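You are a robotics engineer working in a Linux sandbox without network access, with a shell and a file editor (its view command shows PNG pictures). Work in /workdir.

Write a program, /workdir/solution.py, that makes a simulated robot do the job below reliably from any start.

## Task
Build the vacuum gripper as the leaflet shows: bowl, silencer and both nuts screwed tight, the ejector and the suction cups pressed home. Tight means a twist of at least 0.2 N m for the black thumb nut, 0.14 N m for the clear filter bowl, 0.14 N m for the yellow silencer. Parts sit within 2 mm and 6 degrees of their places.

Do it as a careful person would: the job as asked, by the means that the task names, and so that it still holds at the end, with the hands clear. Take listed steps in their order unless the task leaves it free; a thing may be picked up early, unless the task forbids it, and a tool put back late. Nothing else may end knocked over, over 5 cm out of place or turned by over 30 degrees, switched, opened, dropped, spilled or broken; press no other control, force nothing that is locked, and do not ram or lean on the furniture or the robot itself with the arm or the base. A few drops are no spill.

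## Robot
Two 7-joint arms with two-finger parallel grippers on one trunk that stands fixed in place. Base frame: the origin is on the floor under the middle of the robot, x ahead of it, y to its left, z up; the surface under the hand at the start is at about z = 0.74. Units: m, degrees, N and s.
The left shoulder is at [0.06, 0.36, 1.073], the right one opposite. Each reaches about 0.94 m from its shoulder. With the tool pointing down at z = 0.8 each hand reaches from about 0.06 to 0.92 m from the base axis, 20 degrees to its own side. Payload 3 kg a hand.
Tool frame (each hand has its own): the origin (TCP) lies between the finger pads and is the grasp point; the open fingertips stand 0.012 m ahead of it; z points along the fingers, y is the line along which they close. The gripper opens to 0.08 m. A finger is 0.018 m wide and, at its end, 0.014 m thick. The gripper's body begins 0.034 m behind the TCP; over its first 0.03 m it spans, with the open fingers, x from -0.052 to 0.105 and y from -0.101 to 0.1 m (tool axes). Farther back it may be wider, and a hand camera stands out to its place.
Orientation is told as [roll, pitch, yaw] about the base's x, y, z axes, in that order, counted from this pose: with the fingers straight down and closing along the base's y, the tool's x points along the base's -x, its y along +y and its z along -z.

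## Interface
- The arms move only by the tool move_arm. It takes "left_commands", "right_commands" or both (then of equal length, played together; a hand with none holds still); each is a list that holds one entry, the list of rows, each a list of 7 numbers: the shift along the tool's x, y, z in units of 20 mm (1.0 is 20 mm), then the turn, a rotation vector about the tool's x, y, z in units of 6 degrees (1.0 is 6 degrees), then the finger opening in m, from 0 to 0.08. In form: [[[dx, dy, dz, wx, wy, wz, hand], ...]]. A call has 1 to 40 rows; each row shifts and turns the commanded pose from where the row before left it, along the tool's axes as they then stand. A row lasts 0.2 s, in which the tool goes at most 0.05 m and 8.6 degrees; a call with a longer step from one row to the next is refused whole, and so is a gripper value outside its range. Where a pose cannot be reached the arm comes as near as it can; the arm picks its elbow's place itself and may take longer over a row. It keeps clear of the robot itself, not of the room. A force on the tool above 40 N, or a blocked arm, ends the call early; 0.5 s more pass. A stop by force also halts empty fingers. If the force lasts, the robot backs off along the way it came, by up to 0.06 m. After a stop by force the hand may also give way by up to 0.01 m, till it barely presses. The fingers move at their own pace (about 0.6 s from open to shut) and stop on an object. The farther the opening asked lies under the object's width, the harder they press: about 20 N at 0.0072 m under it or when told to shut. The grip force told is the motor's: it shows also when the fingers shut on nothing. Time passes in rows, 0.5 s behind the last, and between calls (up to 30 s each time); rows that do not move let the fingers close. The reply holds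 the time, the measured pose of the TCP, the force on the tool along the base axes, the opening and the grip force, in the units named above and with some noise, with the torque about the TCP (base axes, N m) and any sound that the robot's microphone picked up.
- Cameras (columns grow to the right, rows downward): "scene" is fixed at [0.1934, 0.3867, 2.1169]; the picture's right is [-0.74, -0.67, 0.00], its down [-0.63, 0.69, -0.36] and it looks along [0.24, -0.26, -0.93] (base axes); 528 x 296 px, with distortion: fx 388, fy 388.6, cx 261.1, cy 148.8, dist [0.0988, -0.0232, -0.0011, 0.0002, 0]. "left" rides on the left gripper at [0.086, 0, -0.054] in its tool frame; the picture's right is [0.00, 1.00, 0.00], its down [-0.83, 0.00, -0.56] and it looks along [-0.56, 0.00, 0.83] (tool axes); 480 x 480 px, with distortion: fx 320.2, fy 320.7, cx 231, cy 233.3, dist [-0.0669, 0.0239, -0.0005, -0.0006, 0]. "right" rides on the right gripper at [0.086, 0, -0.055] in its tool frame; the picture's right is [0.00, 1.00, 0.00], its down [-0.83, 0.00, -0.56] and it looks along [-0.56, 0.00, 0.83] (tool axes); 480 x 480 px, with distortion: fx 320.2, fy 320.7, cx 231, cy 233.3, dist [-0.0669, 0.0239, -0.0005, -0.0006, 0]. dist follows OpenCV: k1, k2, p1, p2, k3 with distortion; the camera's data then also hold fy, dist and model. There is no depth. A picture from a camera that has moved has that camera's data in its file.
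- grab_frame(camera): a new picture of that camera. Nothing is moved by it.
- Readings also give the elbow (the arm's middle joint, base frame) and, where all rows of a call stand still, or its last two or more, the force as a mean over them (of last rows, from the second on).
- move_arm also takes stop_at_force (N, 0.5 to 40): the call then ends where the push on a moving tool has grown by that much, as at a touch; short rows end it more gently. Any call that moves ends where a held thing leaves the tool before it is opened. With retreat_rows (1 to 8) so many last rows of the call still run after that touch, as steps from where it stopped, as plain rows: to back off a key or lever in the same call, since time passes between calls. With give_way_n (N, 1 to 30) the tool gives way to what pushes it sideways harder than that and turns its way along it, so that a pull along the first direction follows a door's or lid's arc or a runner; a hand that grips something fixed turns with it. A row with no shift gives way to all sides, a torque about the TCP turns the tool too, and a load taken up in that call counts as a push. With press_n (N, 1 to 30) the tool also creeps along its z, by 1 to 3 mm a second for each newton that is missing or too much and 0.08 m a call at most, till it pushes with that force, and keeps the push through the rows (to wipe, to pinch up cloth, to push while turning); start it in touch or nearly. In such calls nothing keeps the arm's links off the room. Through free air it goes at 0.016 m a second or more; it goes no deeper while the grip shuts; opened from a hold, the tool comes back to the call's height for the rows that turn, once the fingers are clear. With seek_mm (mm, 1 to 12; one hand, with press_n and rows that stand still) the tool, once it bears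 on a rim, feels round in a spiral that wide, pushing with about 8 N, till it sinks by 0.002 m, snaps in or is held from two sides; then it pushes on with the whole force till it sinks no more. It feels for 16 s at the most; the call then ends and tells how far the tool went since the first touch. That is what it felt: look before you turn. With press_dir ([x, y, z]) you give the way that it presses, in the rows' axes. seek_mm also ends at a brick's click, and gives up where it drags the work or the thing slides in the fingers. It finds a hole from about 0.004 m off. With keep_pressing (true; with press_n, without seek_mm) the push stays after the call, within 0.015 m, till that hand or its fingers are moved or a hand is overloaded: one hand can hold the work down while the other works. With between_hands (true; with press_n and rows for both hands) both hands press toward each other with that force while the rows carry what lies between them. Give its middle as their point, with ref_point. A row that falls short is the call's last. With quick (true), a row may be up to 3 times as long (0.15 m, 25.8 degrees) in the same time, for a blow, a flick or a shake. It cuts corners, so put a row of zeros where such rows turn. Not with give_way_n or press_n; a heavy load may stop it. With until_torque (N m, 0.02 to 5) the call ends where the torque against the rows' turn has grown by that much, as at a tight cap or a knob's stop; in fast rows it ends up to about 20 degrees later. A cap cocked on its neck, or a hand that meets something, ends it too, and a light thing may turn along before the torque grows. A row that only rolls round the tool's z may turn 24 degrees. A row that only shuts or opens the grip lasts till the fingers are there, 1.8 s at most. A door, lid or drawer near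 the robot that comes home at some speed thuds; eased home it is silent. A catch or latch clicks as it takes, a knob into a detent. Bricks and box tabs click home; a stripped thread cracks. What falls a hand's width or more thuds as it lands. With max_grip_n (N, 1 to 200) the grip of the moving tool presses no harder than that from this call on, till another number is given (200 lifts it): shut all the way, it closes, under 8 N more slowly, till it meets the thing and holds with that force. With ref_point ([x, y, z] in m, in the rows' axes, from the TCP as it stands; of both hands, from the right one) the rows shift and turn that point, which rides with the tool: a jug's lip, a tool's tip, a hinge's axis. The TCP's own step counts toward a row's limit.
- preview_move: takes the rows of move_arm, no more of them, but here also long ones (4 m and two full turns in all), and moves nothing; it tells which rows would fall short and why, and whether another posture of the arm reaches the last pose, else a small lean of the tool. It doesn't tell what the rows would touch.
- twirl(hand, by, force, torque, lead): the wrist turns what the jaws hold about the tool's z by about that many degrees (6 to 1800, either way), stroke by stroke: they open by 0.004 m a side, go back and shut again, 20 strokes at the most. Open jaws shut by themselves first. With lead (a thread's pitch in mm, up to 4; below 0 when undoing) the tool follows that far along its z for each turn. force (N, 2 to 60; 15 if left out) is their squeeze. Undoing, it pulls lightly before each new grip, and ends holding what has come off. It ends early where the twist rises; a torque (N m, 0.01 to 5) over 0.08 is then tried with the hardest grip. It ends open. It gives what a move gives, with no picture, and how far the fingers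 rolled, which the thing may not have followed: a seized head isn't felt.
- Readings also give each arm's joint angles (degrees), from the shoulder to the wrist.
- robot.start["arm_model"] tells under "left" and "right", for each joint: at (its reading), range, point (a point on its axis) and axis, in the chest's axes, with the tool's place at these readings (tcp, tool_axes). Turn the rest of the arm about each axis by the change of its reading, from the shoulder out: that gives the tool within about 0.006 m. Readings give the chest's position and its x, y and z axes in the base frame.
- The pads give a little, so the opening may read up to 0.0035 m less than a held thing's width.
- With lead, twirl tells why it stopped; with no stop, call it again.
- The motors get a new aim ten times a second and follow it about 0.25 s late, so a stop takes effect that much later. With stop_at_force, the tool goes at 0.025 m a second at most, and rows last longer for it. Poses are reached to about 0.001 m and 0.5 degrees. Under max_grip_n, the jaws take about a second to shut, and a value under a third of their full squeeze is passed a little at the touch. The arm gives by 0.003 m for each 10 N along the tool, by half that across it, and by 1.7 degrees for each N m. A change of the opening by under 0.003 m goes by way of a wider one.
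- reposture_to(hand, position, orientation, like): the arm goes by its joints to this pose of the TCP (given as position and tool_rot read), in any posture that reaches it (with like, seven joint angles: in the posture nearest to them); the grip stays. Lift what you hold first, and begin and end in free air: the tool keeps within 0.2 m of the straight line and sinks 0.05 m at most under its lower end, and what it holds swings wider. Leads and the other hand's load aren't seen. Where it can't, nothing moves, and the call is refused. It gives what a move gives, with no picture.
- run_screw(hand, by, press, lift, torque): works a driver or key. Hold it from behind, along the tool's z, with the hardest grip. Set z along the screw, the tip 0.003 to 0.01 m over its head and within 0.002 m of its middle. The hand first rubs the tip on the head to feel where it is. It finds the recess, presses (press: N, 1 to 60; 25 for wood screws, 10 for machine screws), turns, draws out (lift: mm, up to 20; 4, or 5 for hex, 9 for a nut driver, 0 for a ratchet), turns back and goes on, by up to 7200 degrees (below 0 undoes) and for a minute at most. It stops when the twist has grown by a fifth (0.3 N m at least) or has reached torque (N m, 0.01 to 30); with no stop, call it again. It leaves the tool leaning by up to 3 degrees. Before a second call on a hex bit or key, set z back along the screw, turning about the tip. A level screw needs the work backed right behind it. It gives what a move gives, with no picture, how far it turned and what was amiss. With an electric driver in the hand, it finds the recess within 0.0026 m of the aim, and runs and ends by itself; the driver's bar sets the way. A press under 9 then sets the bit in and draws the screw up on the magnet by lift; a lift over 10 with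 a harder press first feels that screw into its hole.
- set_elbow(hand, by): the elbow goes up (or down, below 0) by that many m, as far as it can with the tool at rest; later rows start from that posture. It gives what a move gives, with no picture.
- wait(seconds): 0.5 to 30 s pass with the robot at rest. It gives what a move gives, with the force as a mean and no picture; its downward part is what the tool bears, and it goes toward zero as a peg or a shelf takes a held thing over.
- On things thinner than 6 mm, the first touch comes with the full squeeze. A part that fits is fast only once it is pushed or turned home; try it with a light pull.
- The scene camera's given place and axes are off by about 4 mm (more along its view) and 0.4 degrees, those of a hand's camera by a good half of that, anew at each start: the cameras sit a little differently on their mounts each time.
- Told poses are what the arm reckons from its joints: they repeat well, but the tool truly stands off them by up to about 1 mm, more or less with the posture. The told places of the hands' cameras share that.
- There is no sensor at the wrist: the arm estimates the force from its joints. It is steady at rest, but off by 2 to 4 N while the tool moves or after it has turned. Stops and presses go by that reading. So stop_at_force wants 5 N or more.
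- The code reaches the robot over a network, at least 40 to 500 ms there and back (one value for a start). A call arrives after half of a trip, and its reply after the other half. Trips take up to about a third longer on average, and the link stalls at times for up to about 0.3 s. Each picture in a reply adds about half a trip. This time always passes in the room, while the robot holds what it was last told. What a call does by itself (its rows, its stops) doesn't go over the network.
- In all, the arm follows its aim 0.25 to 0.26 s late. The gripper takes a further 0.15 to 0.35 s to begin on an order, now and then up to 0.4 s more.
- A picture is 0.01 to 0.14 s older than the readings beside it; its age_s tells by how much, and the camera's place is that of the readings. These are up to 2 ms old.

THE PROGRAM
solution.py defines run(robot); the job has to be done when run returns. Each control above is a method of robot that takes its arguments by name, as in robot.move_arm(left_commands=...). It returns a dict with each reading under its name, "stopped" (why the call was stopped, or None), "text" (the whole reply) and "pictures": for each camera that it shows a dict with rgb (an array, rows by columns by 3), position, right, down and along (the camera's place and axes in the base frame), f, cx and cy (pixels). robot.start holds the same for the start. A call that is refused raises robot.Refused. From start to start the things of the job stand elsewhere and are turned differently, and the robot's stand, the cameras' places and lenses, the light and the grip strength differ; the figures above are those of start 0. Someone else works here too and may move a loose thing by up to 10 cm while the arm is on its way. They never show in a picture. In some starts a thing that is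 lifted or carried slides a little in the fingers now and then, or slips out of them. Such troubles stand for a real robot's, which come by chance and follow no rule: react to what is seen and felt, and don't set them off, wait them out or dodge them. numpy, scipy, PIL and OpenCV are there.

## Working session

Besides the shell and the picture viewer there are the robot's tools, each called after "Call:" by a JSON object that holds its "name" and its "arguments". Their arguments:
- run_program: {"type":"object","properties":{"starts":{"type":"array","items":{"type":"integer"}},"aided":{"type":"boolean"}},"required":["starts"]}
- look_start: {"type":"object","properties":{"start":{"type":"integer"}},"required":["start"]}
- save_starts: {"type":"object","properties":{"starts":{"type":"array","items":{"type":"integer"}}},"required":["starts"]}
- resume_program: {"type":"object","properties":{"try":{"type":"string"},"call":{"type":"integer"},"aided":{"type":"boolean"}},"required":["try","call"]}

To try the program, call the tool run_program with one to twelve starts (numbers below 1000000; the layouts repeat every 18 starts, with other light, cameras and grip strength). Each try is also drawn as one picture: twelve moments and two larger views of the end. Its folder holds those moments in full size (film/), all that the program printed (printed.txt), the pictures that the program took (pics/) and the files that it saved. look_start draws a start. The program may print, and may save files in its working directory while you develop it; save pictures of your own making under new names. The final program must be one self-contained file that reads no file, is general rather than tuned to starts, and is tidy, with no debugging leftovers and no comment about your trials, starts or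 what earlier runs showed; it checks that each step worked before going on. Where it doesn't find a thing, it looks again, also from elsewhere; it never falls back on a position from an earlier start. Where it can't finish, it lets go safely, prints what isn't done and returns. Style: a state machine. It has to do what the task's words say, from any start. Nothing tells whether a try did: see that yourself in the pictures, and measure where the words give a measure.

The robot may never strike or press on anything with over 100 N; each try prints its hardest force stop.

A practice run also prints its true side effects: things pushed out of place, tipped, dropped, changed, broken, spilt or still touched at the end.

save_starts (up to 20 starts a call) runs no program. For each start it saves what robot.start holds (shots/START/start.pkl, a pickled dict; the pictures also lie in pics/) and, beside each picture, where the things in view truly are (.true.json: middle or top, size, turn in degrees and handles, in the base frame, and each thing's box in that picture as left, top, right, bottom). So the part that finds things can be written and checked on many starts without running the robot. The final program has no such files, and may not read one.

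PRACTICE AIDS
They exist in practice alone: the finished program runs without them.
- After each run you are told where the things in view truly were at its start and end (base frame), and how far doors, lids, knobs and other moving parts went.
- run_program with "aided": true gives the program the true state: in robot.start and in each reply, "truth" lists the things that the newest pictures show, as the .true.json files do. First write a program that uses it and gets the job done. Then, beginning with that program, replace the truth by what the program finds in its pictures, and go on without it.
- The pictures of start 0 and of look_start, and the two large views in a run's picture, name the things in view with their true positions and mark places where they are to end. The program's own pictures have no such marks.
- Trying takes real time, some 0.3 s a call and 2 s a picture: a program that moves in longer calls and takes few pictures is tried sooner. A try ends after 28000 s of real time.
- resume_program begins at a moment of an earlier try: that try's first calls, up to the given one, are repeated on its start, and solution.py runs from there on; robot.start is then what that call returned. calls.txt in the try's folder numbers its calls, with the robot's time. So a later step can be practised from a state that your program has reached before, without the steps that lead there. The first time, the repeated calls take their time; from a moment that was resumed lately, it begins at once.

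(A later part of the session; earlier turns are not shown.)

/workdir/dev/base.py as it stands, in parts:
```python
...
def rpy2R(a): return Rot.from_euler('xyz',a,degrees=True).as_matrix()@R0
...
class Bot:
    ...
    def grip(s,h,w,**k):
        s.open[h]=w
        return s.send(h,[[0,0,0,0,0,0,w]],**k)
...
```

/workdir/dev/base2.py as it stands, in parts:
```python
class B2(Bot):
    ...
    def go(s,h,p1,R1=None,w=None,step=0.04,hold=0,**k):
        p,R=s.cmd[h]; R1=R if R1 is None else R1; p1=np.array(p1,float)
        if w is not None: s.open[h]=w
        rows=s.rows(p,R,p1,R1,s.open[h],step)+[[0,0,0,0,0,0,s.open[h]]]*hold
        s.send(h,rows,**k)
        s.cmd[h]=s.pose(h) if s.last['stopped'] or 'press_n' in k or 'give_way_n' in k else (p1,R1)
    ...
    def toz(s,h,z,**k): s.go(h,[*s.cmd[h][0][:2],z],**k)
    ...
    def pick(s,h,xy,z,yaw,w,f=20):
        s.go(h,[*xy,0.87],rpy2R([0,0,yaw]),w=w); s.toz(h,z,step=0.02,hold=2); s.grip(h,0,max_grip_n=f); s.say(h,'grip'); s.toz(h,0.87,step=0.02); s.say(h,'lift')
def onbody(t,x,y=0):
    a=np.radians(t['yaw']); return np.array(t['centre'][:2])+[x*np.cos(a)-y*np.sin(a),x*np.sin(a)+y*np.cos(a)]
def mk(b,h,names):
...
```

```bash
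cd /workdir; for s in 0 1 2 6 7 9; do head -6 runs/008_start$s/printed.txt | cut -c1-170 | sed -n '1p;3,5p'; echo; done; grep -v "^drag\|^push" runs/008_start7/printed.txt | tail -4 | cut -c1-200
```

```text
open 7.9 [588.9 185.  765.1] [0.0, 0.2, -88.8] F [1.1, -1.6, 3.4] T [0.45, 0.22, 0.21] 0.0599 0.0 | body [0.589, 0.185, 0.766] y-89 t0  
up 12.3 [589.1 184.8 776.4] [0.0, 0.2, -88.8] F [-0.2, -1.6, -5.3] T [0.41, -0.03, 0.04] 0.04 19.9 | body [0.589, 0.184, 0.778] y-89 t0  
up 14.5 [589.1 184.8 782.5] [0.0, 0.2, -88.8] F [-0.1, -0.5, -4.2] T [0.31, 0.1, 0.2] 0.04 20.5 | body [0.589, 0.184, 0.784] y-89 t0  
down 16.7 [589.2 185.1 777.2] [0.0, 0.2, -88.8] F [0.4, 0.5, -2.2] T [0.1, -0.05, 0.48] 0.04 19.8 | body [0.589, 0.185, 0.779] y-89 t0  

open 8.7 [635.  129.3 765.1] [0.1, 0.0, 2.9] F [1.0, 0.0, -2.6] T [0.0, 0.23, -0.09] 0.06 0.2 | body [0.635, 0.129, 0.766] y3 t0  
up 13.3 [634.8 128.9 776.5] [0.2, 0.0, 3.0] F [0.6, -1.0, -8.3] T [0.14, -0.05, -0.07] 0.0399 19.9 | body [0.635, 0.129, 0.778] y3 t0  
up 15.6 [634.5 129.1 782.4] [0.2, 0.0, 3.0] F [1.6, -2.3, -7.9] T [0.29, 0.09, -0.06] 0.0399 20.5 | body [0.635, 0.129, 0.784] y3 t0  
down 18.0 [635.1 128.5 776.7] [0.2, 0.0, 3.0] F [0.8, 0.7, -8.7] T [-0.08, -0.03, -0.08] 0.0399 19.4 | body [0.636, 0.129, 0.778] y3 t0  

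open 7.3 [619.  184.2 765. ] [-0.2, 0.2, -74.9] F [-1.8, -1.4, -2.2] T [0.04, 0.06, -0.3] 0.06 0.1 | body [0.619, 0.185, 0.766] y105 t0  
up 11.9 [618.7 183.9 776.3] [-0.1, 0.2, -75.0] F [-0.7, 0.0, -11.0] T [-0.11, 0.1, -0.18] 0.0399 26.9 | body [0.618, 0.185, 0.778] y105 t0  
up 14.2 [619.6 184.3 782.1] [-0.1, 0.2, -75.0] F [-1.4, 0.1, -8.9] T [-0.08, 0.12, -0.2] 0.0399 26.5 | body [0.619, 0.185, 0.784] y105 t0  
down 16.5 [618.8 184.5 776.6] [-0.1, 0.2, -75.0] F [-1.3, 0.6, -9.6] T [-0.25, 0.16, -0.25] 0.0399 27.1 | body [0.618, 0.185, 0.778] y105 t0  

open 7.2 [608.1 142.  765.6] [0.0, 0.0, -89.0] F [1.9, -0.7, 1.0] T [-0.23, 0.44, 0.27] 0.0598 0.1 | body [0.608, 0.142, 0.766] y91 t0  
up 11.1 [607.9 142.  777.4] [-0.1, 0.0, -89.0] F [3.1, 1.1, -5.5] T [-0.59, 0.44, 0.08] 0.0399 28.2 | body [0.608, 0.141, 0.779] y91 t0  
up 13.4 [607.6 142.2 783. ] [-0.1, 0.0, -89.0] F [2.2, 0.6, -5.8] T [-0.34, 0.34, 0.13] 0.0399 28.3 | body [0.608, 0.142, 0.784] y91 t0  
down 15.6 [608.  141.8 777.6] [0.0, 0.0, -89.0] F [1.4, 0.7, -5.9] T [-0.59, 0.29, 0.19] 0.0399 27.8 | body [0.608, 0.141, 0.778] y91 t0  

open 9.0 [634.7 187.8 765.4] [0.0, -0.2, -98.0] F [-6.2, 0.0, 1.3] T [0.02, -0.35, 0.0] 0.06 0.1 | body [0.635, 0.188, 0.766] y-98 t0  
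up 13.7 [634.7 187.6 777.2] [-0.1, -0.2, -98.1] F [-3.9, 0.5, -7.6] T [-0.04, -0.11, -0.26] 0.0398 29.2 | body [0.635, 0.188, 0.778] y-98 t0  
up 16.1 [634.6 187.6 782.7] [-0.1, -0.2, -98.1] F [-3.5, 0.0, -7.8] T [-0.11, -0.15, -0.2] 0.0398 28.9 | body [0.635, 0.188, 0.784] y-98 t0  
down 18.4 [635.1 187.7 777.4] [-0.1, -0.2, -98.1] F [-4.9, -1.2, -4.3] T [0.04, -0.22, -0.03] 0.0398 29.1 | body [0.635, 0.188, 0.779] y-98 t0  

open 9.0 [599.  137.1 765.4] [-0.1, 0.1, -116.8] F [-5.3, 3.6, -0.2] T [-0.21, -0.36, 0.01] 0.06 0.1 | body [0.599, 0.138, 0.766] y-117 t0  
up 13.3 [598.8 137.2 777.2] [-0.1, 0.1, -116.9] F [-6.8, 2.6, -7.3] T [-0.27, -0.63, 0.1] 0.0399 40.4 | body [0.599, 0.139, 0.778] y-117 t0  
up 15.5 [598.5 137.2 783.4] [-0.1, 0.1, -117.0] F [-7.3, 3.9, -7.3] T [-0.41, -0.63, 0.0] 0.0399 39.7 | body [0.599, 0.138, 0.785] y-117 t0  
down 17.7 [598.7 137.4 777.8] [-0.1, 0.1, -117.0] F [-6.4, 3.3, -7.5] T [-0.32, -0.49, 0.1] 0.0399 40.0 | body [0.599, 0.139, 0.779] y-117 t0  

press 29.5 [635.3 187.2 782. ] [0.1, 0.0, -98.1] F [-15.0, 3.2, 24.6] T [-0.02, -0.11, 0.05] 0.0 22.4 | body [0.636, 0.189, 0.766] y-98 t0  
open 57.9 [781.6 214.9 770.9] [0.4, 0.7, 0.2] F [-2.6, -0.8, -0.9] T [0.04, -0.27, 0.0] 0.04 0.2 | silencer [0.789, 0.213, 0.763] y73 t0  
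grip 59.6 [781.6 214.8 770.9] [0.4, 0.7, 0.2] F [-2.1, 0.4, -0.9] T [-0.06, -0.2, -0.02] 0.0259 12.1 | silencer [0.789, 0.215, 0.763] y73 t0  
open 72.7 [783.8 215.  756.1] [0.0, 0.3, 0.0] F [-1.5, -0.6, 1.4] T [0.13, -0.16, 0.05] 0.0397 0.2 | silencer [0.791, 0.215, 0.763] y79 t0  
```

```bash
cd /workdir; cat dev/base.py dev/base2.py > solution.py; cat >> solution.py <<'E'
def run(robot):
    b=B2(robot); h='left'
    T=lambda n:[t for t in b.last['truth'] if n in t['name']]
    b.go('right',[0.45,-0.4,1.0])
    st,roll=mk(b,h,'body bar nut')
    for bar,x in zip(T('bar'),(-0.076,0.076)):
        body=T('body')[0]
        yaw=(bar['yaw']+90+120)%180-120
        b.pick(h,bar['centre'][:2],0.7565,yaw,0.045,f=200); st('lift')
        b.go(h,[*onbody(body,x),0.86],rpy2R([0,0,body['yaw']+90])); b.toz(h,0.815,step=0.01,hold=2); st('hover')
        b.toz(h,0.785,step=0.002,stop_at_force=6); st('in')
        b.grip(h,0.035); b.toz(h,0.87); st('out')
    body=T('body')[0]
    b.pick(h,[0.606,0.461],0.757,0,0.045,f=200); st('lift')
    b.go(h,[*onbody(body,-0.076),0.86],rpy2R([0,0,30])); b.toz(h,0.815,step=0.01,hold=2); st('hover')
    b.toz(h,0.79,step=0.002,stop_at_force=6); st('in')
    for i in range(26):
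        roll(160,dz=0.00045)
        b.grip(h,0.034); roll(-160); b.grip(h,0); 
        n=min(T('nut'),key=lambda t:-t['centre'][2])
        if n['foot_top_z'][0]<0.7805: break
E
```

```text
(no output)
```

Call:
{"name": "run_program", "arguments": {"starts": [0], "aided": true}}

```text
start 0: the program ran to its end; ended at 152 s after 82 calls; force stops 0; side effects: grip nut is still touched; picture: runs/009_start0/film.png
truly, at the start (base frame, m): silver gripper body middle [0.589, 0.185, 0.766], turned -89.0 degrees; red cross bar middle [0.542, 0.331, 0.753], turned 78.0 degrees; red cross bar middle [0.679, 0.443, 0.753], turned -176.0 degrees; white filter element middle [0.485, 0.147, 0.764], turned 67.0 degrees; black thumb nut middle [0.606, 0.461, 0.748], turned 112.0 degrees; blue suction cup middle [0.508, -0.289, 0.752], turned 179.0 degrees; blue suction cup middle [0.696, 0.26, 0.752], turned -85.0 degrees; blue suction cup middle [0.747, -0.082, 0.752], turned 41.0 degrees; blue suction cup middle [0.557, -0.127, 0.752], turned -106.0 degrees; red ejector cartridge middle [0.463, -0.108, 0.764], turned 88.0 degrees; clear filter bowl middle [0.503, -0.104, 0.758], turned -110.0 degrees; yellow silencer middle [0.69, -0.124, 0.763], turned -147.0 degrees; black cartridge stand middle [0.555, -0.01, 0.749], turned -90.0 degrees; leaflet middle [0.881, 0.168, 0.873], turned -92.0 degrees
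truly, at the end (base frame, m): silver gripper body middle [0.587, 0.185, 0.766], turned -89.0 degrees; red cross bar middle [0.586, 0.261, 0.783], turned 91.0 degrees; red cross bar middle [0.589, 0.109, 0.783], turned -89.0 degrees; white filter element middle [0.485, 0.147, 0.764], turned 67.0 degrees; black thumb nut middle [0.586, 0.261, 0.788], turned 65.0 degrees; blue suction cup middle [0.508, -0.289, 0.752], turned 179.0 degrees; blue suction cup middle [0.696, 0.26, 0.752], turned -85.0 degrees; blue suction cup middle [0.747, -0.082, 0.752], turned 41.0 degrees; blue suction cup middle [0.557, -0.127, 0.752], turned -106.0 degrees; red ejector cartridge middle [0.463, -0.108, 0.764], turned 88.0 degrees; clear filter bowl middle [0.503, -0.104, 0.758], turned -110.0 degrees; yellow silencer middle [0.69, -0.124, 0.763], turned -147.0 degrees; black cartridge stand middle [0.555, -0.01, 0.749], turned -90.0 degrees; leaflet middle [0.881, 0.168, 0.873], turned -92.0 degrees
 -1.7, 7.5] T [0.56, -0.25, 0.33] 0.0243 19.8 | body [0.588, 0.185, 0.766] y-89 t0 bar [0.587, 0.261, 0.783] y91 t0 nut [0.587, 0.261, 0.79] y145 t0  
roll -160  115.9 [586.4 261.7 800.6] [-0.3, -0.3, 30.5] F [-2.1, -0.9, 2.1] T [0.11, -0.34, -0.08] 0.0343 0.0 | body [0.588, 0.185, 0.766] y-89 t0 bar [0.587, 0.261, 0.783] y91 t0 nut [0.587, 0.261, 0.79] y145 t0  
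roll 160  119.3 [586.2 261.4 800.2] [0.0, -0.1, -129.8] F [0.1, -1.2, 6.1] T [0.61, 0.03, 0.4] 0.0243 20.2 | body [0.588, 0.185, 0.766] y-89 t0 bar [0.586, 0.261, 0.783] y92 t0 nut [0.586, 0.261, 0.79] y-15 t0  
roll -160  122.8 [586.8 262.  799.7] [-0.1, 0.0, 30.8] F [0.2, -3.6, 1.8] T [0.42, -0.07, -0.17] 0.0343 0.0 | body [0.588, 0.185, 0.766] y-89 t0 bar [0.586, 0.261, 0.783] y92 t0 nut [0.586, 0.261, 0.79] y-15 t0  
roll 160  126.3 [586.2 261.1 799.5] [0.0, 0.0, -130.0] F [-0.5, -1.9, 6.3] T [0.64, -0.35, 0.36] 0.0238 20.5 | body [0.588, 0.186, 0.766] y-89 t0 bar [0.587, 0.261, 0.783] y91 t0 nut [0.587, 0.262, 0.79] y-175 t0  
roll -160  129.8 [587.1 260.7 799.2] [0.0, 0.2, 30.8] F [0.2, -1.4, 2.9] T [0.13, 0.03, -0.1] 0.0338 0.0 | body [0.588, 0.186, 0.766] y-89 t0 bar [0.587, 0.261, 0.783] y91 t0 nut [0.587, 0.262, 0.79] y-175 t0  
roll 160  133.3 [586.6 261.2 798.8] [0.1, 0.1, -130.1] F [0.0, -3.1, 9.5] T [0.75, 0.08, 0.27] 0.0243 20.2 | body [0.587, 0.185, 0.766] y-89 t0 bar [0.587, 0.261, 0.783] y91 t0 nut [0.586, 0.261, 0.789] y25 t0  
roll -160  137.0 [586.7 261.9 798.3] [-0.1, 0.1, 30.7] F [-0.3, 0.0, 2.9] T [-0.08, -0.22, 0.05] 0.0343 0.1 | body [0.587, 0.185, 0.766] y-89 t0 bar [0.587, 0.261, 0.783] y91 t0 nut [0.586, 0.261, 0.789] y26 t0  
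roll 160  140.5 [586.8 261.1 798. ] [-0.1, 0.0, -130.0] F [0.0, -1.5, 8.5] T [0.53, -0.18, 0.34] 0.0243 20.0 | body [0.588, 0.185, 0.766] y-90 t0 bar [0.588, 0.261, 0.783] y91 t0 nut [0.587, 0.261, 0.789] y-135 t0  
roll -160  144.1 [587.  261.7 798. ] [-0.1, -0.1, 30.4] F [-1.8, -1.7, 3.2] T [0.21, -0.24, -0.07] 0.0343 0.1 | body [0.588, 0.185, 0.766] y-90 t0 bar [0.588, 0.261, 0.783] y91 t0 nut [0.587, 0.261, 0.789] y-135 t0  
roll 160  147.6 [586.1 261.3 797.5] [0.0, 0.0, -130.0] F [0.6, -0.6, 8.7] T [0.64, -0.07, 0.5] 0.0238 20.5 | body [0.587, 0.185, 0.766] y-89 t0 bar [0.587, 0.261, 0.783] y91 t0 nut [0.586, 0.261, 0.788] y65 t0  
roll -160  151.0 [586.1 260.8 796.9] [-0.3, 0.2, 30.4] F [-1.7, -1.4, 2.5] T [0.17, -0.25, 0.02] 0.0338 0.1 | body [0.587, 0.185, 0.766] y-89 t0 bar [0.587, 0.261, 0.783] y91 t0 nut [0.586, 0.261, 0.788] y65 t0
```

```bash
cd /workdir; grep -v "extra\|roll -160" runs/009_start0/printed.txt | cut -c1-260 | head -42
```

```text
grip t 7.8 p [0.5417, 0.3311, 0.757] r [0.0, 0.1, -12.0] F [0.7, -1.5, -0.4] T [0.22, 0.24, 0.05] w 0.0194 g 20.2 stop None
lift t 9.7 p [0.5416, 0.331, 0.8694] r [0.0, 0.1, -12.0] F [-1.0, -0.3, -2.4] T [-0.06, -0.09, 0.04] w 0.0194 g 19.9 stop None
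lift 9.7 [541.6 331.  869.4] [0.0, 0.1, -12.0] F [-1.0, -0.3, -2.4] T [-0.06, -0.09, 0.04] 0.0194 19.9 | body [0.589, 0.185, 0.766] y-89 t0 bar [0.542, 0.331, 0.866] y78 t0 nut [0.606, 0.461, 0.748] y112 t0  
hover 12.9 [587.2 261.  814.9] [-0.2, 0.0, 0.9] F [0.2, -0.7, -1.8] T [0.12, -0.03, 0.14] 0.0194 20.4 | body [0.589, 0.185, 0.766] y-89 t0 bar [0.588, 0.261, 0.812] y91 t0 nut [0.606, 0.461, 0.748] y112 t0  
STOP stopped in row 15 (left hand): the force on the tool changed by as much as was asked; the commanded pose now lies on the row's line, as far along as the tool got
in 16.8 [587.9 260.8 787.4] [-0.2, 0.1, 0.9] F [-1.5, 1.0, 3.1] T [-0.1, -0.13, 0.18] 0.0194 20.0 | body [0.589, 0.185, 0.766] y-89 t0 bar [0.588, 0.261, 0.784] y91 t0 nut [0.606, 0.461, 0.748] y112 t0 stopped in row 15 (left hand): the force on the tool chang
out 19.4 [587.2 260.7 870.3] [-0.2, 0.0, 1.0] F [-0.6, 0.3, 3.1] T [-0.08, 0.03, -0.16] 0.0354 0.0 | body [0.589, 0.185, 0.766] y-89 t0 bar [0.588, 0.261, 0.783] y91 t0 nut [0.606, 0.461, 0.748] y112 t0  
grip t 26.3 p [0.6784, 0.4436, 0.7572] r [0.2, 0.4, -86.0] F [-1.0, -0.8, 5.4] T [0.25, 0.13, 0.12] w 0.0194 g 19.9 stop None
lift t 28.2 p [0.6779, 0.4425, 0.8707] r [0.2, 0.3, -86.0] F [-1.0, 0.0, 2.5] T [0.17, 0.07, -0.06] w 0.0194 g 19.9 stop None
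lift 28.2 [677.9 442.5 870.7] [0.2, 0.3, -86.0] F [-1.0, 0.0, 2.5] T [0.17, 0.07, -0.06] 0.0194 19.9 | body [0.589, 0.185, 0.766] y-89 t0 bar [0.678, 0.442, 0.867] y-176 t0 nut [0.606, 0.461, 0.748] y112 t0  
hover 33.1 [590.4 109.  813.8] [0.4, -0.1, 0.9] F [-1.4, 0.2, 2.1] T [0.01, 0.04, -0.14] 0.0194 20.4 | body [0.589, 0.185, 0.766] y-89 t0 bar [0.59, 0.109, 0.81] y-89 t0 nut [0.606, 0.461, 0.748] y112 t0  
STOP stopped in row 15 (left hand): the force on the tool changed by as much as was asked; the commanded pose now lies on the row's line, as far along as the tool got
in 37.1 [590.6 108.7 787.5] [0.4, 0.0, 0.9] F [-0.4, -1.2, -2.0] T [0.15, -0.07, 0.11] 0.0194 19.9 | body [0.589, 0.185, 0.766] y-89 t0 bar [0.591, 0.109, 0.784] y-89 t0 nut [0.606, 0.461, 0.748] y112 t0 stopped in row 15 (left hand): the force on the tool cha
out 39.6 [589.7 109.9 869. ] [0.4, -0.1, 0.9] F [0.7, -1.2, -2.1] T [0.15, 0.0, 0.1] 0.0354 0.1 | body [0.589, 0.185, 0.766] y-89 t0 bar [0.591, 0.109, 0.783] y-89 t0 nut [0.606, 0.461, 0.748] y112 t0  
grip t 46.0 p [0.6043, 0.4615, 0.7561] r [-0.2, -0.1, 0.4] F [0.4, -1.1, -1.8] T [0.0, -0.01, 0.06] w 0.024 g 19.6 stop None
lift t 47.9 p [0.6044, 0.4616, 0.869] r [-0.1, -0.1, 0.4] F [1.0, -0.4, -2.7] T [0.11, 0.04, 0.09] w 0.024 g 19.7 stop None
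lift 47.9 [604.4 461.6 869. ] [-0.1, -0.1, 0.4] F [1.0, -0.4, -2.7] T [0.11, 0.04, 0.09] 0.024 19.7 | body [0.589, 0.185, 0.766] y-89 t0 bar [0.588, 0.261, 0.783] y91 t0 nut [0.606, 0.461, 0.861] y112 t0  
hover 51.7 [586.3 261.2 814.1] [0.0, 0.0, 30.4] F [1.2, 0.6, -5.1] T [-0.12, 0.22, -0.02] 0.024 19.6 | body [0.589, 0.185, 0.766] y-89 t0 bar [0.588, 0.261, 0.783] y91 t0 nut [0.588, 0.262, 0.806] y142 t0  
STOP stopped in row 6 (left hand): the force on the tool changed by as much as was asked; the commanded pose now lies on the row's line, as far along as the tool got
in 53.7 [586.3 260.7 808.1] [0.0, 0.0, 30.4] F [-0.3, -2.4, 1.8] T [0.24, -0.05, 0.14] 0.024 19.9 | body [0.589, 0.185, 0.766] y-89 t0 bar [0.588, 0.261, 0.783] y91 t0 nut [0.588, 0.262, 0.8] y142 t0 stopped in row 6 (left hand): the force on the tool changed 
roll 160  55.9 [587.1 261.7 807.8] [0.1, 0.1, -130.2] F [0.1, -0.8, 9.1] T [0.55, -0.35, 0.34] 0.024 19.7 | body [0.588, 0.184, 0.766] y-89 t0 bar [0.587, 0.26, 0.783] y91 t0 nut [0.586, 0.26, 0.8] y-19 t1  
roll 160  63.0 [586. 261. 807.] [0.1, 0.0, -130.0] F [-1.4, -0.2, 9.3] T [0.37, -0.4, 0.3] 0.0238 20.0 | body [0.588, 0.185, 0.766] y-88 t0 bar [0.587, 0.261, 0.783] y92 t0 nut [0.586, 0.261, 0.794] y-176 t0  
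roll 160  70.0 [586.2 261.3 805.9] [0.0, -0.2, -129.8] F [0.5, -0.4, 5.6] T [0.31, -0.45, 0.32] 0.0243 20.1 | body [0.588, 0.185, 0.766] y-88 t0 bar [0.587, 0.261, 0.783] y92 t0 nut [0.586, 0.261, 0.793] y24 t0  
roll 160  77.1 [586.3 261.3 805.4] [0.0, 0.0, -130.0] F [-0.8, -1.5, 8.9] T [0.78, -0.34, 0.42] 0.0243 19.9 | body [0.588, 0.185, 0.766] y-88 t0 bar [0.586, 0.261, 0.783] y92 t0 nut [0.586, 0.261, 0.793] y-136 t0  
roll 160  84.0 [586.2 261.  804.5] [-0.1, -0.1, -129.9] F [-1.0, 0.7, 7.0] T [0.34, -0.33, 0.4] 0.0238 19.8 | body [0.588, 0.185, 0.766] y-89 t0 bar [0.587, 0.261, 0.783] y92 t0 nut [0.587, 0.261, 0.792] y64 t0  
roll 160  91.2 [586.2 261.5 803.4] [0.1, -0.1, -130.1] F [0.6, -1.3, 7.3] T [0.55, -0.2, 0.25] 0.0243 20.3 | body [0.588, 0.185, 0.766] y-88 t0 bar [0.586, 0.261, 0.783] y92 t0 nut [0.586, 0.261, 0.792] y-96 t0  
roll 160  98.2 [586.3 261.1 802.7] [-0.1, -0.2, -129.7] F [-1.4, -1.0, 7.6] T [0.53, -0.26, 0.33] 0.0243 20.1 | body [0.588, 0.185, 0.766] y-89 t0 bar [0.587, 0.261, 0.783] y91 t0 nut [0.587, 0.261, 0.791] y104 t0  
roll 160  105.2 [586.4 261.5 801.7] [-0.1, -0.1, -129.7] F [-2.6, -0.4, 5.5] T [0.49, -0.6, 0.22] 0.0238 20.2 | body [0.588, 0.185, 0.766] y-89 t0 bar [0.586, 0.26, 0.783] y92 t0 nut [0.586, 0.261, 0.791] y-55 t0  
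roll 160  112.4 [586.3 261.3 801. ] [0.0, -0.1, -129.7] F [-1.1, -1.7, 7.5] T [0.56, -0.25, 0.33] 0.0243 19.8 | body [0.588, 0.185, 0.766] y-89 t0 bar [0.587, 0.261, 0.783] y91 t0 nut [0.587, 0.261, 0.79] y145 t0  
roll 160  119.3 [586.2 261.4 800.2] [0.0, -0.1, -129.8] F [0.1, -1.2, 6.1] T [0.61, 0.03, 0.4] 0.0243 20.2 | body [0.588, 0.185, 0.766] y-89 t0 bar [0.586, 0.261, 0.783] y92 t0 nut [0.586, 0.261, 0.79] y-15 t0  
roll 160  126.3 [586.2 261.1 799.5] [0.0, 0.0, -130.0] F [-0.5, -1.9, 6.3] T [0.64, -0.35, 0.36] 0.0238 20.5 | body [0.588, 0.186, 0.766] y-89 t0 bar [0.587, 0.261, 0.783] y91 t0 nut [0.587, 0.262, 0.79] y-175 t0  
roll 160  133.3 [586.6 261.2 798.8] [0.1, 0.1, -130.1] F [0.0, -3.1, 9.5] T [0.75, 0.08, 0.27] 0.0243 20.2 | body [0.587, 0.185, 0.766] y-89 t0 bar [0.587, 0.261, 0.783] y91 t0 nut [0.586, 0.261, 0.789] y25 t0  
roll 160  140.5 [586.8 261.1 798. ] [-0.1, 0.0, -130.0] F [0.0, -1.5, 8.5] T [0.53, -0.18, 0.34] 0.0243 20.0 | body [0.588, 0.185, 0.766] y-90 t0 bar [0.588, 0.261, 0.783] y91 t0 nut [0.587, 0.261, 0.789] y-135 t0  
roll 160  147.6 [586.1 261.3 797.5] [0.0, 0.0, -130.0] F [0.6, -0.6, 8.7] T [0.64, -0.07, 0.5] 0.0238 20.5 | body [0.587, 0.185, 0.766] y-89 t0 bar [0.587, 0.261, 0.783] y91 t0 nut [0.586, 0.261, 0.788] y65 t0  
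```

```bash
cd /workdir && ls && ls dev runs view && cat dev/base.py dev/base2.py dev/cam.py && cat solution.py | tail -80
```

```text
dev
pics
runs
shots
solution.py
start0
view
dev:
base.py
base2.py
cam.py
mont.py

runs:
002_start1
003_start0
004_start0
005_start7
006_start7
007_start7
008_start0
008_start1
008_start2
008_start6
008_start7
008_start9
009_start0

view:
a.png
b.png
c.png
d.png
e.png
import numpy as np, cv2, pickle, json
from scipy.spatial.transform import Rotation as Rot
R0=np.diag([-1.,1.,-1.])
def rpy2R(a): return Rot.from_euler('xyz',a,degrees=True).as_matrix()@R0
def R2rpy(R): return Rot.from_matrix(R@R0).as_euler('xyz',degrees=True)
CAMP=np.array([0.086,0,-0.0545]); CAMA=np.array([-0.5613,0,0.8276])
class Bot:
    def __init__(s,robot):
        s.r=robot; s.last=robot.start; s.open={h:robot.start[h+'_gripper_width'] for h in('left','right')}
        s.open={h:min(0.08,v) for h,v in s.open.items()}
        s.n=0; s.truth={}
    def pose(s,h): return np.array(s.last[h+'_position']),rpy2R(s.last[h+'_tool_rot'])
    def rows(s,p,R,p1,R1,w,step=0.045,turn=8.0,n=None):
        rv=Rot.from_matrix(R.T@R1).as_rotvec()
        n=n or int(max(1,np.ceil(np.linalg.norm(p1-p)/step),np.ceil(np.degrees(np.linalg.norm(rv))/turn)))
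        out=[]; dR=Rot.from_rotvec(rv/n).as_matrix()
        for i in range(n):
            out.append([*map(float,R.T@(p1-p)/n/0.02),*map(float,np.degrees(rv)/n/6),float(w)]); R=R@dR
        return out
    def send(s,h,rows,**k):
        for i in range(0,len(rows),40):
            s.last=s.r.move_arm(**{h+'_commands':[rows[i:i+40]]},**k)
            if s.last['stopped']: print('STOP',s.last['stopped']); break
        return s.last
    def go(s,h,p1,R1=None,w=None,step=0.045,hold=0,**k):
        p,R=s.pose(h)
        if w is not None: s.open[h]=w
        rows=s.rows(p,R,np.array(p1,float),R if R1 is None else R1,s.open[h],step)+[[0,0,0,0,0,0,s.open[h]]]*hold
        return s.send(h,rows,**k)
    def grip(s,h,w,**k):
        s.open[h]=w
        return s.send(h,[[0,0,0,0,0,0,w]],**k)
    def aim(s,h,target,dist,rpy):
        R=rpy2R(rpy); p=np.array(target)-R@(CAMP+CAMA*dist)
        s.go(h,p,R); return p
    def shot(s,cam,name):
        r=s.r.grab_frame(camera=cam)
        d=dict(r['pictures'][cam]); d['truth']=r.get('truth'); d['read']={k:v for k,v in s.last.items() if k not in('pictures','truth','arm_model')}
        pickle.dump(d,open(name+'.pkl','wb'))
        return r
    def say(s,h,tag=''):
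        l=s.last
        print(tag,'t',l['t'],'p',l[h+'_position'],'r',l[h+'_tool_rot'],'F',l[h+'_ft_force'],'T',l[h+'_torque'],'w',l[h+'_gripper_width'],'g',l[h+'_gripper_force'],'stop',l['stopped'])
        extra={k:v for k,v in l.items() if not k.startswith(('left_','right_','chest')) and k not in('t','text','pictures','truth','stopped','arm_model')}
        if extra: print('   extra',extra)
class B2(Bot):
    def __init__(s,robot):
        super().__init__(robot)
        s.cmd={h:s.pose(h) for h in('left','right')}
    def go(s,h,p1,R1=None,w=None,step=0.04,hold=0,**k):
        p,R=s.cmd[h]; R1=R if R1 is None else R1; p1=np.array(p1,float)
        if w is not None: s.open[h]=w
        rows=s.rows(p,R,p1,R1,s.open[h],step)+[[0,0,0,0,0,0,s.open[h]]]*hold
        s.send(h,rows,**k)
        s.cmd[h]=s.pose(h) if s.last['stopped'] or 'press_n' in k or 'give_way_n' in k else (p1,R1)
    def dz(s,h,d,**k): s.go(h,s.cmd[h][0]+[0,0,d],**k)
    def toz(s,h,z,**k): s.go(h,[*s.cmd[h][0][:2],z],**k)
    def things(s,name,cam='left'):
        r=s.r.grab_frame(camera=cam)
        return [t for t in r['truth'] if any(n in t['name'] for n in name.split())]
    def show(s,name,cam='left'):
        for t in s.things(name,cam): print('      TRUE',t['name'],t['centre'],t['yaw'],t['tilt'],t['foot_top_z'],{k:v for k,v in t.items() if k not in('name','centre','size','yaw','tilt','foot_top_z','box')})
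    def twirl(s,h,**k):
        s.last=s.r.twirl(hand=h,**k); s.cmd[h]=s.pose(h); s.open[h]=s.last[h+'_gripper_width']; s.say(h,'twirl %s'%k)
    def pick(s,h,xy,z,yaw,w,f=20):
        s.go(h,[*xy,0.87],rpy2R([0,0,yaw]),w=w); s.toz(h,z,step=0.02,hold=2); s.grip(h,0,max_grip_n=f); s.say(h,'grip'); s.toz(h,0.87,step=0.02); s.say(h,'lift')
def onbody(t,x,y=0):
    a=np.radians(t['yaw']); return np.array(t['centre'][:2])+[x*np.cos(a)-y*np.sin(a),x*np.sin(a)+y*np.cos(a)]
def mk(b,h,names):
    def st(tag):
        l=b.last; p=np.array(l[h+'_position'])
        tr=[]
        for n in names.split():
            c=[t for t in l['truth'] if n in t['name']]
            if c:
                t=min(c,key=lambda t:np.linalg.norm(p-t['centre'])); tr.append('%s %s y%d t%d'%(n,t['centre'],t['yaw'],t['tilt']))
        print(tag,l['t'],(p*1000).round(1),l[h+'_tool_rot'],'F',l[h+'_ft_force'],'T',l[h+'_torque'],l[h+'_gripper_width'],l[h+'_gripper_force'],'|',*tr,(l['stopped'] or '')[:90],{k:v for k,v in l.items() if not k.startswith(('left','right','chest','stopped')) and k not in('t','text','pictures','truth')} or '')
    def roll(deg,per=20,hold=0,dz=0,**k):
        n=int(np.ceil(abs(deg)/per)); w=b.open[h]
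        b.send(h,[[0,0,dz/n/0.02,0,0,deg/n/6,w]]*n+[[0]*6+[w]]*hold,**k); st('roll %d %s'%(deg,k or ''))
        p,R=b.cmd[h]; b.cmd[h]=b.pose(h) if b.last['stopped'] or 'press_n' in k else (p+R[:,2]*dz,R@Rot.from_euler('z',deg,degrees=True).as_matrix())
    return st,roll
import numpy as np, cv2, pickle
class Cam:
    def __init__(s,d):
        s.rgb=d['rgb']; s.p=np.array(d['position'],float)
        M=np.array([d['right'],d['down'],d['along']],float).T
        u,_,v=np.linalg.svd(M); s.R=u@v
        s.f=np.array([d['f'],d.get('fy',d['f'])]); s.c=np.array([d['cx'],d['cy']]); s.k=np.array(d.get('dist',[0]*5),float)
        s.d=d
    def proj(s,P):
        q=(np.asarray(P)-s.p)@s.R; x=q[...,0]/q[...,2]; y=q[...,1]/q[...,2]
        k1,k2,p1,p2,k3=s.k; r=x*x+y*y; g=1+r*(k1+r*(k2+r*k3))
        return np.stack([x*g+2*p1*x*y+p2*(r+2*x*x),y*g+p1*(r+2*y*y)+2*p2*x*y],-1)*s.f+s.c
    def ray(s,uv):
        K=np.array([[s.f[0],0,s.c[0]],[0,s.f[1],s.c[1]],[0,0,1]])
        n=cv2.undistortPoints(np.asarray(uv,float).reshape(-1,1,2),K,s.k)[:,0]
        return np.c_[n,np.ones(len(n))]@s.R.T
    def at(s,uv,z):
        r=s.ray(uv); return s.p+r*((z-s.p[2])/r[:,2:3])
def tri(cams,uvs):
    A=np.zeros((3,3));b=np.zeros(3)
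    for c,uv in zip(cams,uvs):
        r=c.ray([uv])[0]; r/=np.linalg.norm(r); M=np.eye(3)-np.outer(r,r); A+=M; b+=M@c.p
    return np.linalg.solve(A,b)
        return s.last
    def go(s,h,p1,R1=None,w=None,step=0.045,hold=0,**k):
        p,R=s.pose(h)
        if w is not None: s.open[h]=w
        rows=s.rows(p,R,np.array(p1,float),R if R1 is None else R1,s.open[h],step)+[[0,0,0,0,0,0,s.open[h]]]*hold
        return s.send(h,rows,**k)
    def grip(s,h,w,**k):
        s.open[h]=w
        return s.send(h,[[0,0,0,0,0,0,w]],**k)
    def aim(s,h,target,dist,rpy):
        R=rpy2R(rpy); p=np.array(target)-R@(CAMP+CAMA*dist)
        s.go(h,p,R); return p
    def shot(s,cam,name):
        r=s.r.grab_frame(camera=cam)
        d=dict(r['pictures'][cam]); d['truth']=r.get('truth'); d['read']={k:v for k,v in s.last.items() if k not in('pictures','truth','arm_model')}
        pickle.dump(d,open(name+'.pkl','wb'))
        return r
    def say(s,h,tag=''):
        l=s.last
        print(tag,'t',l['t'],'p',l[h+'_position'],'r',l[h+'_tool_rot'],'F',l[h+'_ft_force'],'T',l[h+'_torque'],'w',l[h+'_gripper_width'],'g',l[h+'_gripper_force'],'stop',l['stopped'])
        extra={k:v for k,v in l.items() if not k.startswith(('left_','right_','chest')) and k not in('t','text','pictures','truth','stopped','arm_model')}
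        if extra: print('   extra',extra)
class B2(Bot):
    def __init__(s,robot):
        super().__init__(robot)
        s.cmd={h:s.pose(h) for h in('left','right')}
    def go(s,h,p1,R1=None,w=None,step=0.04,hold=0,**k):
        p,R=s.cmd[h]; R1=R if R1 is None else R1; p1=np.array(p1,float)
        if w is not None: s.open[h]=w
        rows=s.rows(p,R,p1,R1,s.open[h],step)+[[0,0,0,0,0,0,s.open[h]]]*hold
        s.send(h,rows,**k)
        s.cmd[h]=s.pose(h) if s.last['stopped'] or 'press_n' in k or 'give_way_n' in k else (p1,R1)
    def dz(s,h,d,**k): s.go(h,s.cmd[h][0]+[0,0,d],**k)
    def toz(s,h,z,**k): s.go(h,[*s.cmd[h][0][:2],z],**k)
    def things(s,name,cam='left'):
        r=s.r.grab_frame(camera=cam)
        return [t for t in r['truth'] if any(n in t['name'] for n in name.split())]
    def show(s,name,cam='left'):
        for t in s.things(name,cam): print('      TRUE',t['name'],t['centre'],t['yaw'],t['tilt'],t['foot_top_z'],{k:v for k,v in t.items() if k not in('name','centre','size','yaw','tilt','foot_top_z','box')})
    def twirl(s,h,**k):
        s.last=s.r.twirl(hand=h,**k); s.cmd[h]=s.pose(h); s.open[h]=s.last[h+'_gripper_width']; s.say(h,'twirl %s'%k)
    def pick(s,h,xy,z,yaw,w,f=20):
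        s.go(h,[*xy,0.87],rpy2R([0,0,yaw]),w=w); s.toz(h,z,step=0.02,hold=2); s.grip(h,0,max_grip_n=f); s.say(h,'grip'); s.toz(h,0.87,step=0.02); s.say(h,'lift')
def onbody(t,x,y=0):
    a=np.radians(t['yaw']); return np.array(t['centre'][:2])+[x*np.cos(a)-y*np.sin(a),x*np.sin(a)+y*np.cos(a)]
def mk(b,h,names):
    def st(tag):
        l=b.last; p=np.array(l[h+'_position'])
        tr=[]
        for n in names.split():
            c=[t for t in l['truth'] if n in t['name']]
            if c:
                t=min(c,key=lambda t:np.linalg.norm(p-t['centre'])); tr.append('%s %s y%d t%d'%(n,t['centre'],t['yaw'],t['tilt']))
        print(tag,l['t'],(p*1000).round(1),l[h+'_tool_rot'],'F',l[h+'_ft_force'],'T',l[h+'_torque'],l[h+'_gripper_width'],l[h+'_gripper_force'],'|',*tr,(l['stopped'] or '')[:90],{k:v for k,v in l.items() if not k.startswith(('left','right','chest','stopped')) and k not in('t','text','pictures','truth')} or '')
    def roll(deg,per=20,hold=0,dz=0,**k):
        n=int(np.ceil(abs(deg)/per)); w=b.open[h]
        b.send(h,[[0,0,dz/n/0.02,0,0,deg/n/6,w]]*n+[[0]*6+[w]]*hold,**k); st('roll %d %s'%(deg,k or ''))
        p,R=b.cmd[h]; b.cmd[h]=b.pose(h) if b.last['stopped'] or 'press_n' in k else (p+R[:,2]*dz,R@Rot.from_euler('z',deg,degrees=True).as_matrix())
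    return st,roll
def run(robot):
    b=B2(robot); h='left'
    T=lambda n:[t for t in b.last['truth'] if n in t['name']]
    b.go('right',[0.45,-0.4,1.0])
    st,roll=mk(b,h,'body bar nut')
    for bar,x in zip(T('bar'),(-0.076,0.076)):
        body=T('body')[0]
        yaw=(bar['yaw']+90+120)%180-120
        b.pick(h,bar['centre'][:2],0.7565,yaw,0.045,f=200); st('lift')
        b.go(h,[*onbody(body,x),0.86],rpy2R([0,0,body['yaw']+90])); b.toz(h,0.815,step=0.01,hold=2); st('hover')
        b.toz(h,0.785,step=0.002,stop_at_force=6); st('in')
        b.grip(h,0.035); b.toz(h,0.87); st('out')
    body=T('body')[0]
    b.pick(h,[0.606,0.461],0.757,0,0.045,f=200); st('lift')
    b.go(h,[*onbody(body,-0.076),0.86],rpy2R([0,0,30])); b.toz(h,0.815,step=0.01,hold=2); st('hover')
    b.toz(h,0.79,step=0.002,stop_at_force=6); st('in')
    for i in range(26):
        roll(160,dz=0.00045)
        b.grip(h,0.034); roll(-160); b.grip(h,0); 
        n=min(T('nut'),key=lambda t:-t['centre'][2])
        if n['foot_top_z'][0]<0.7805: break
```

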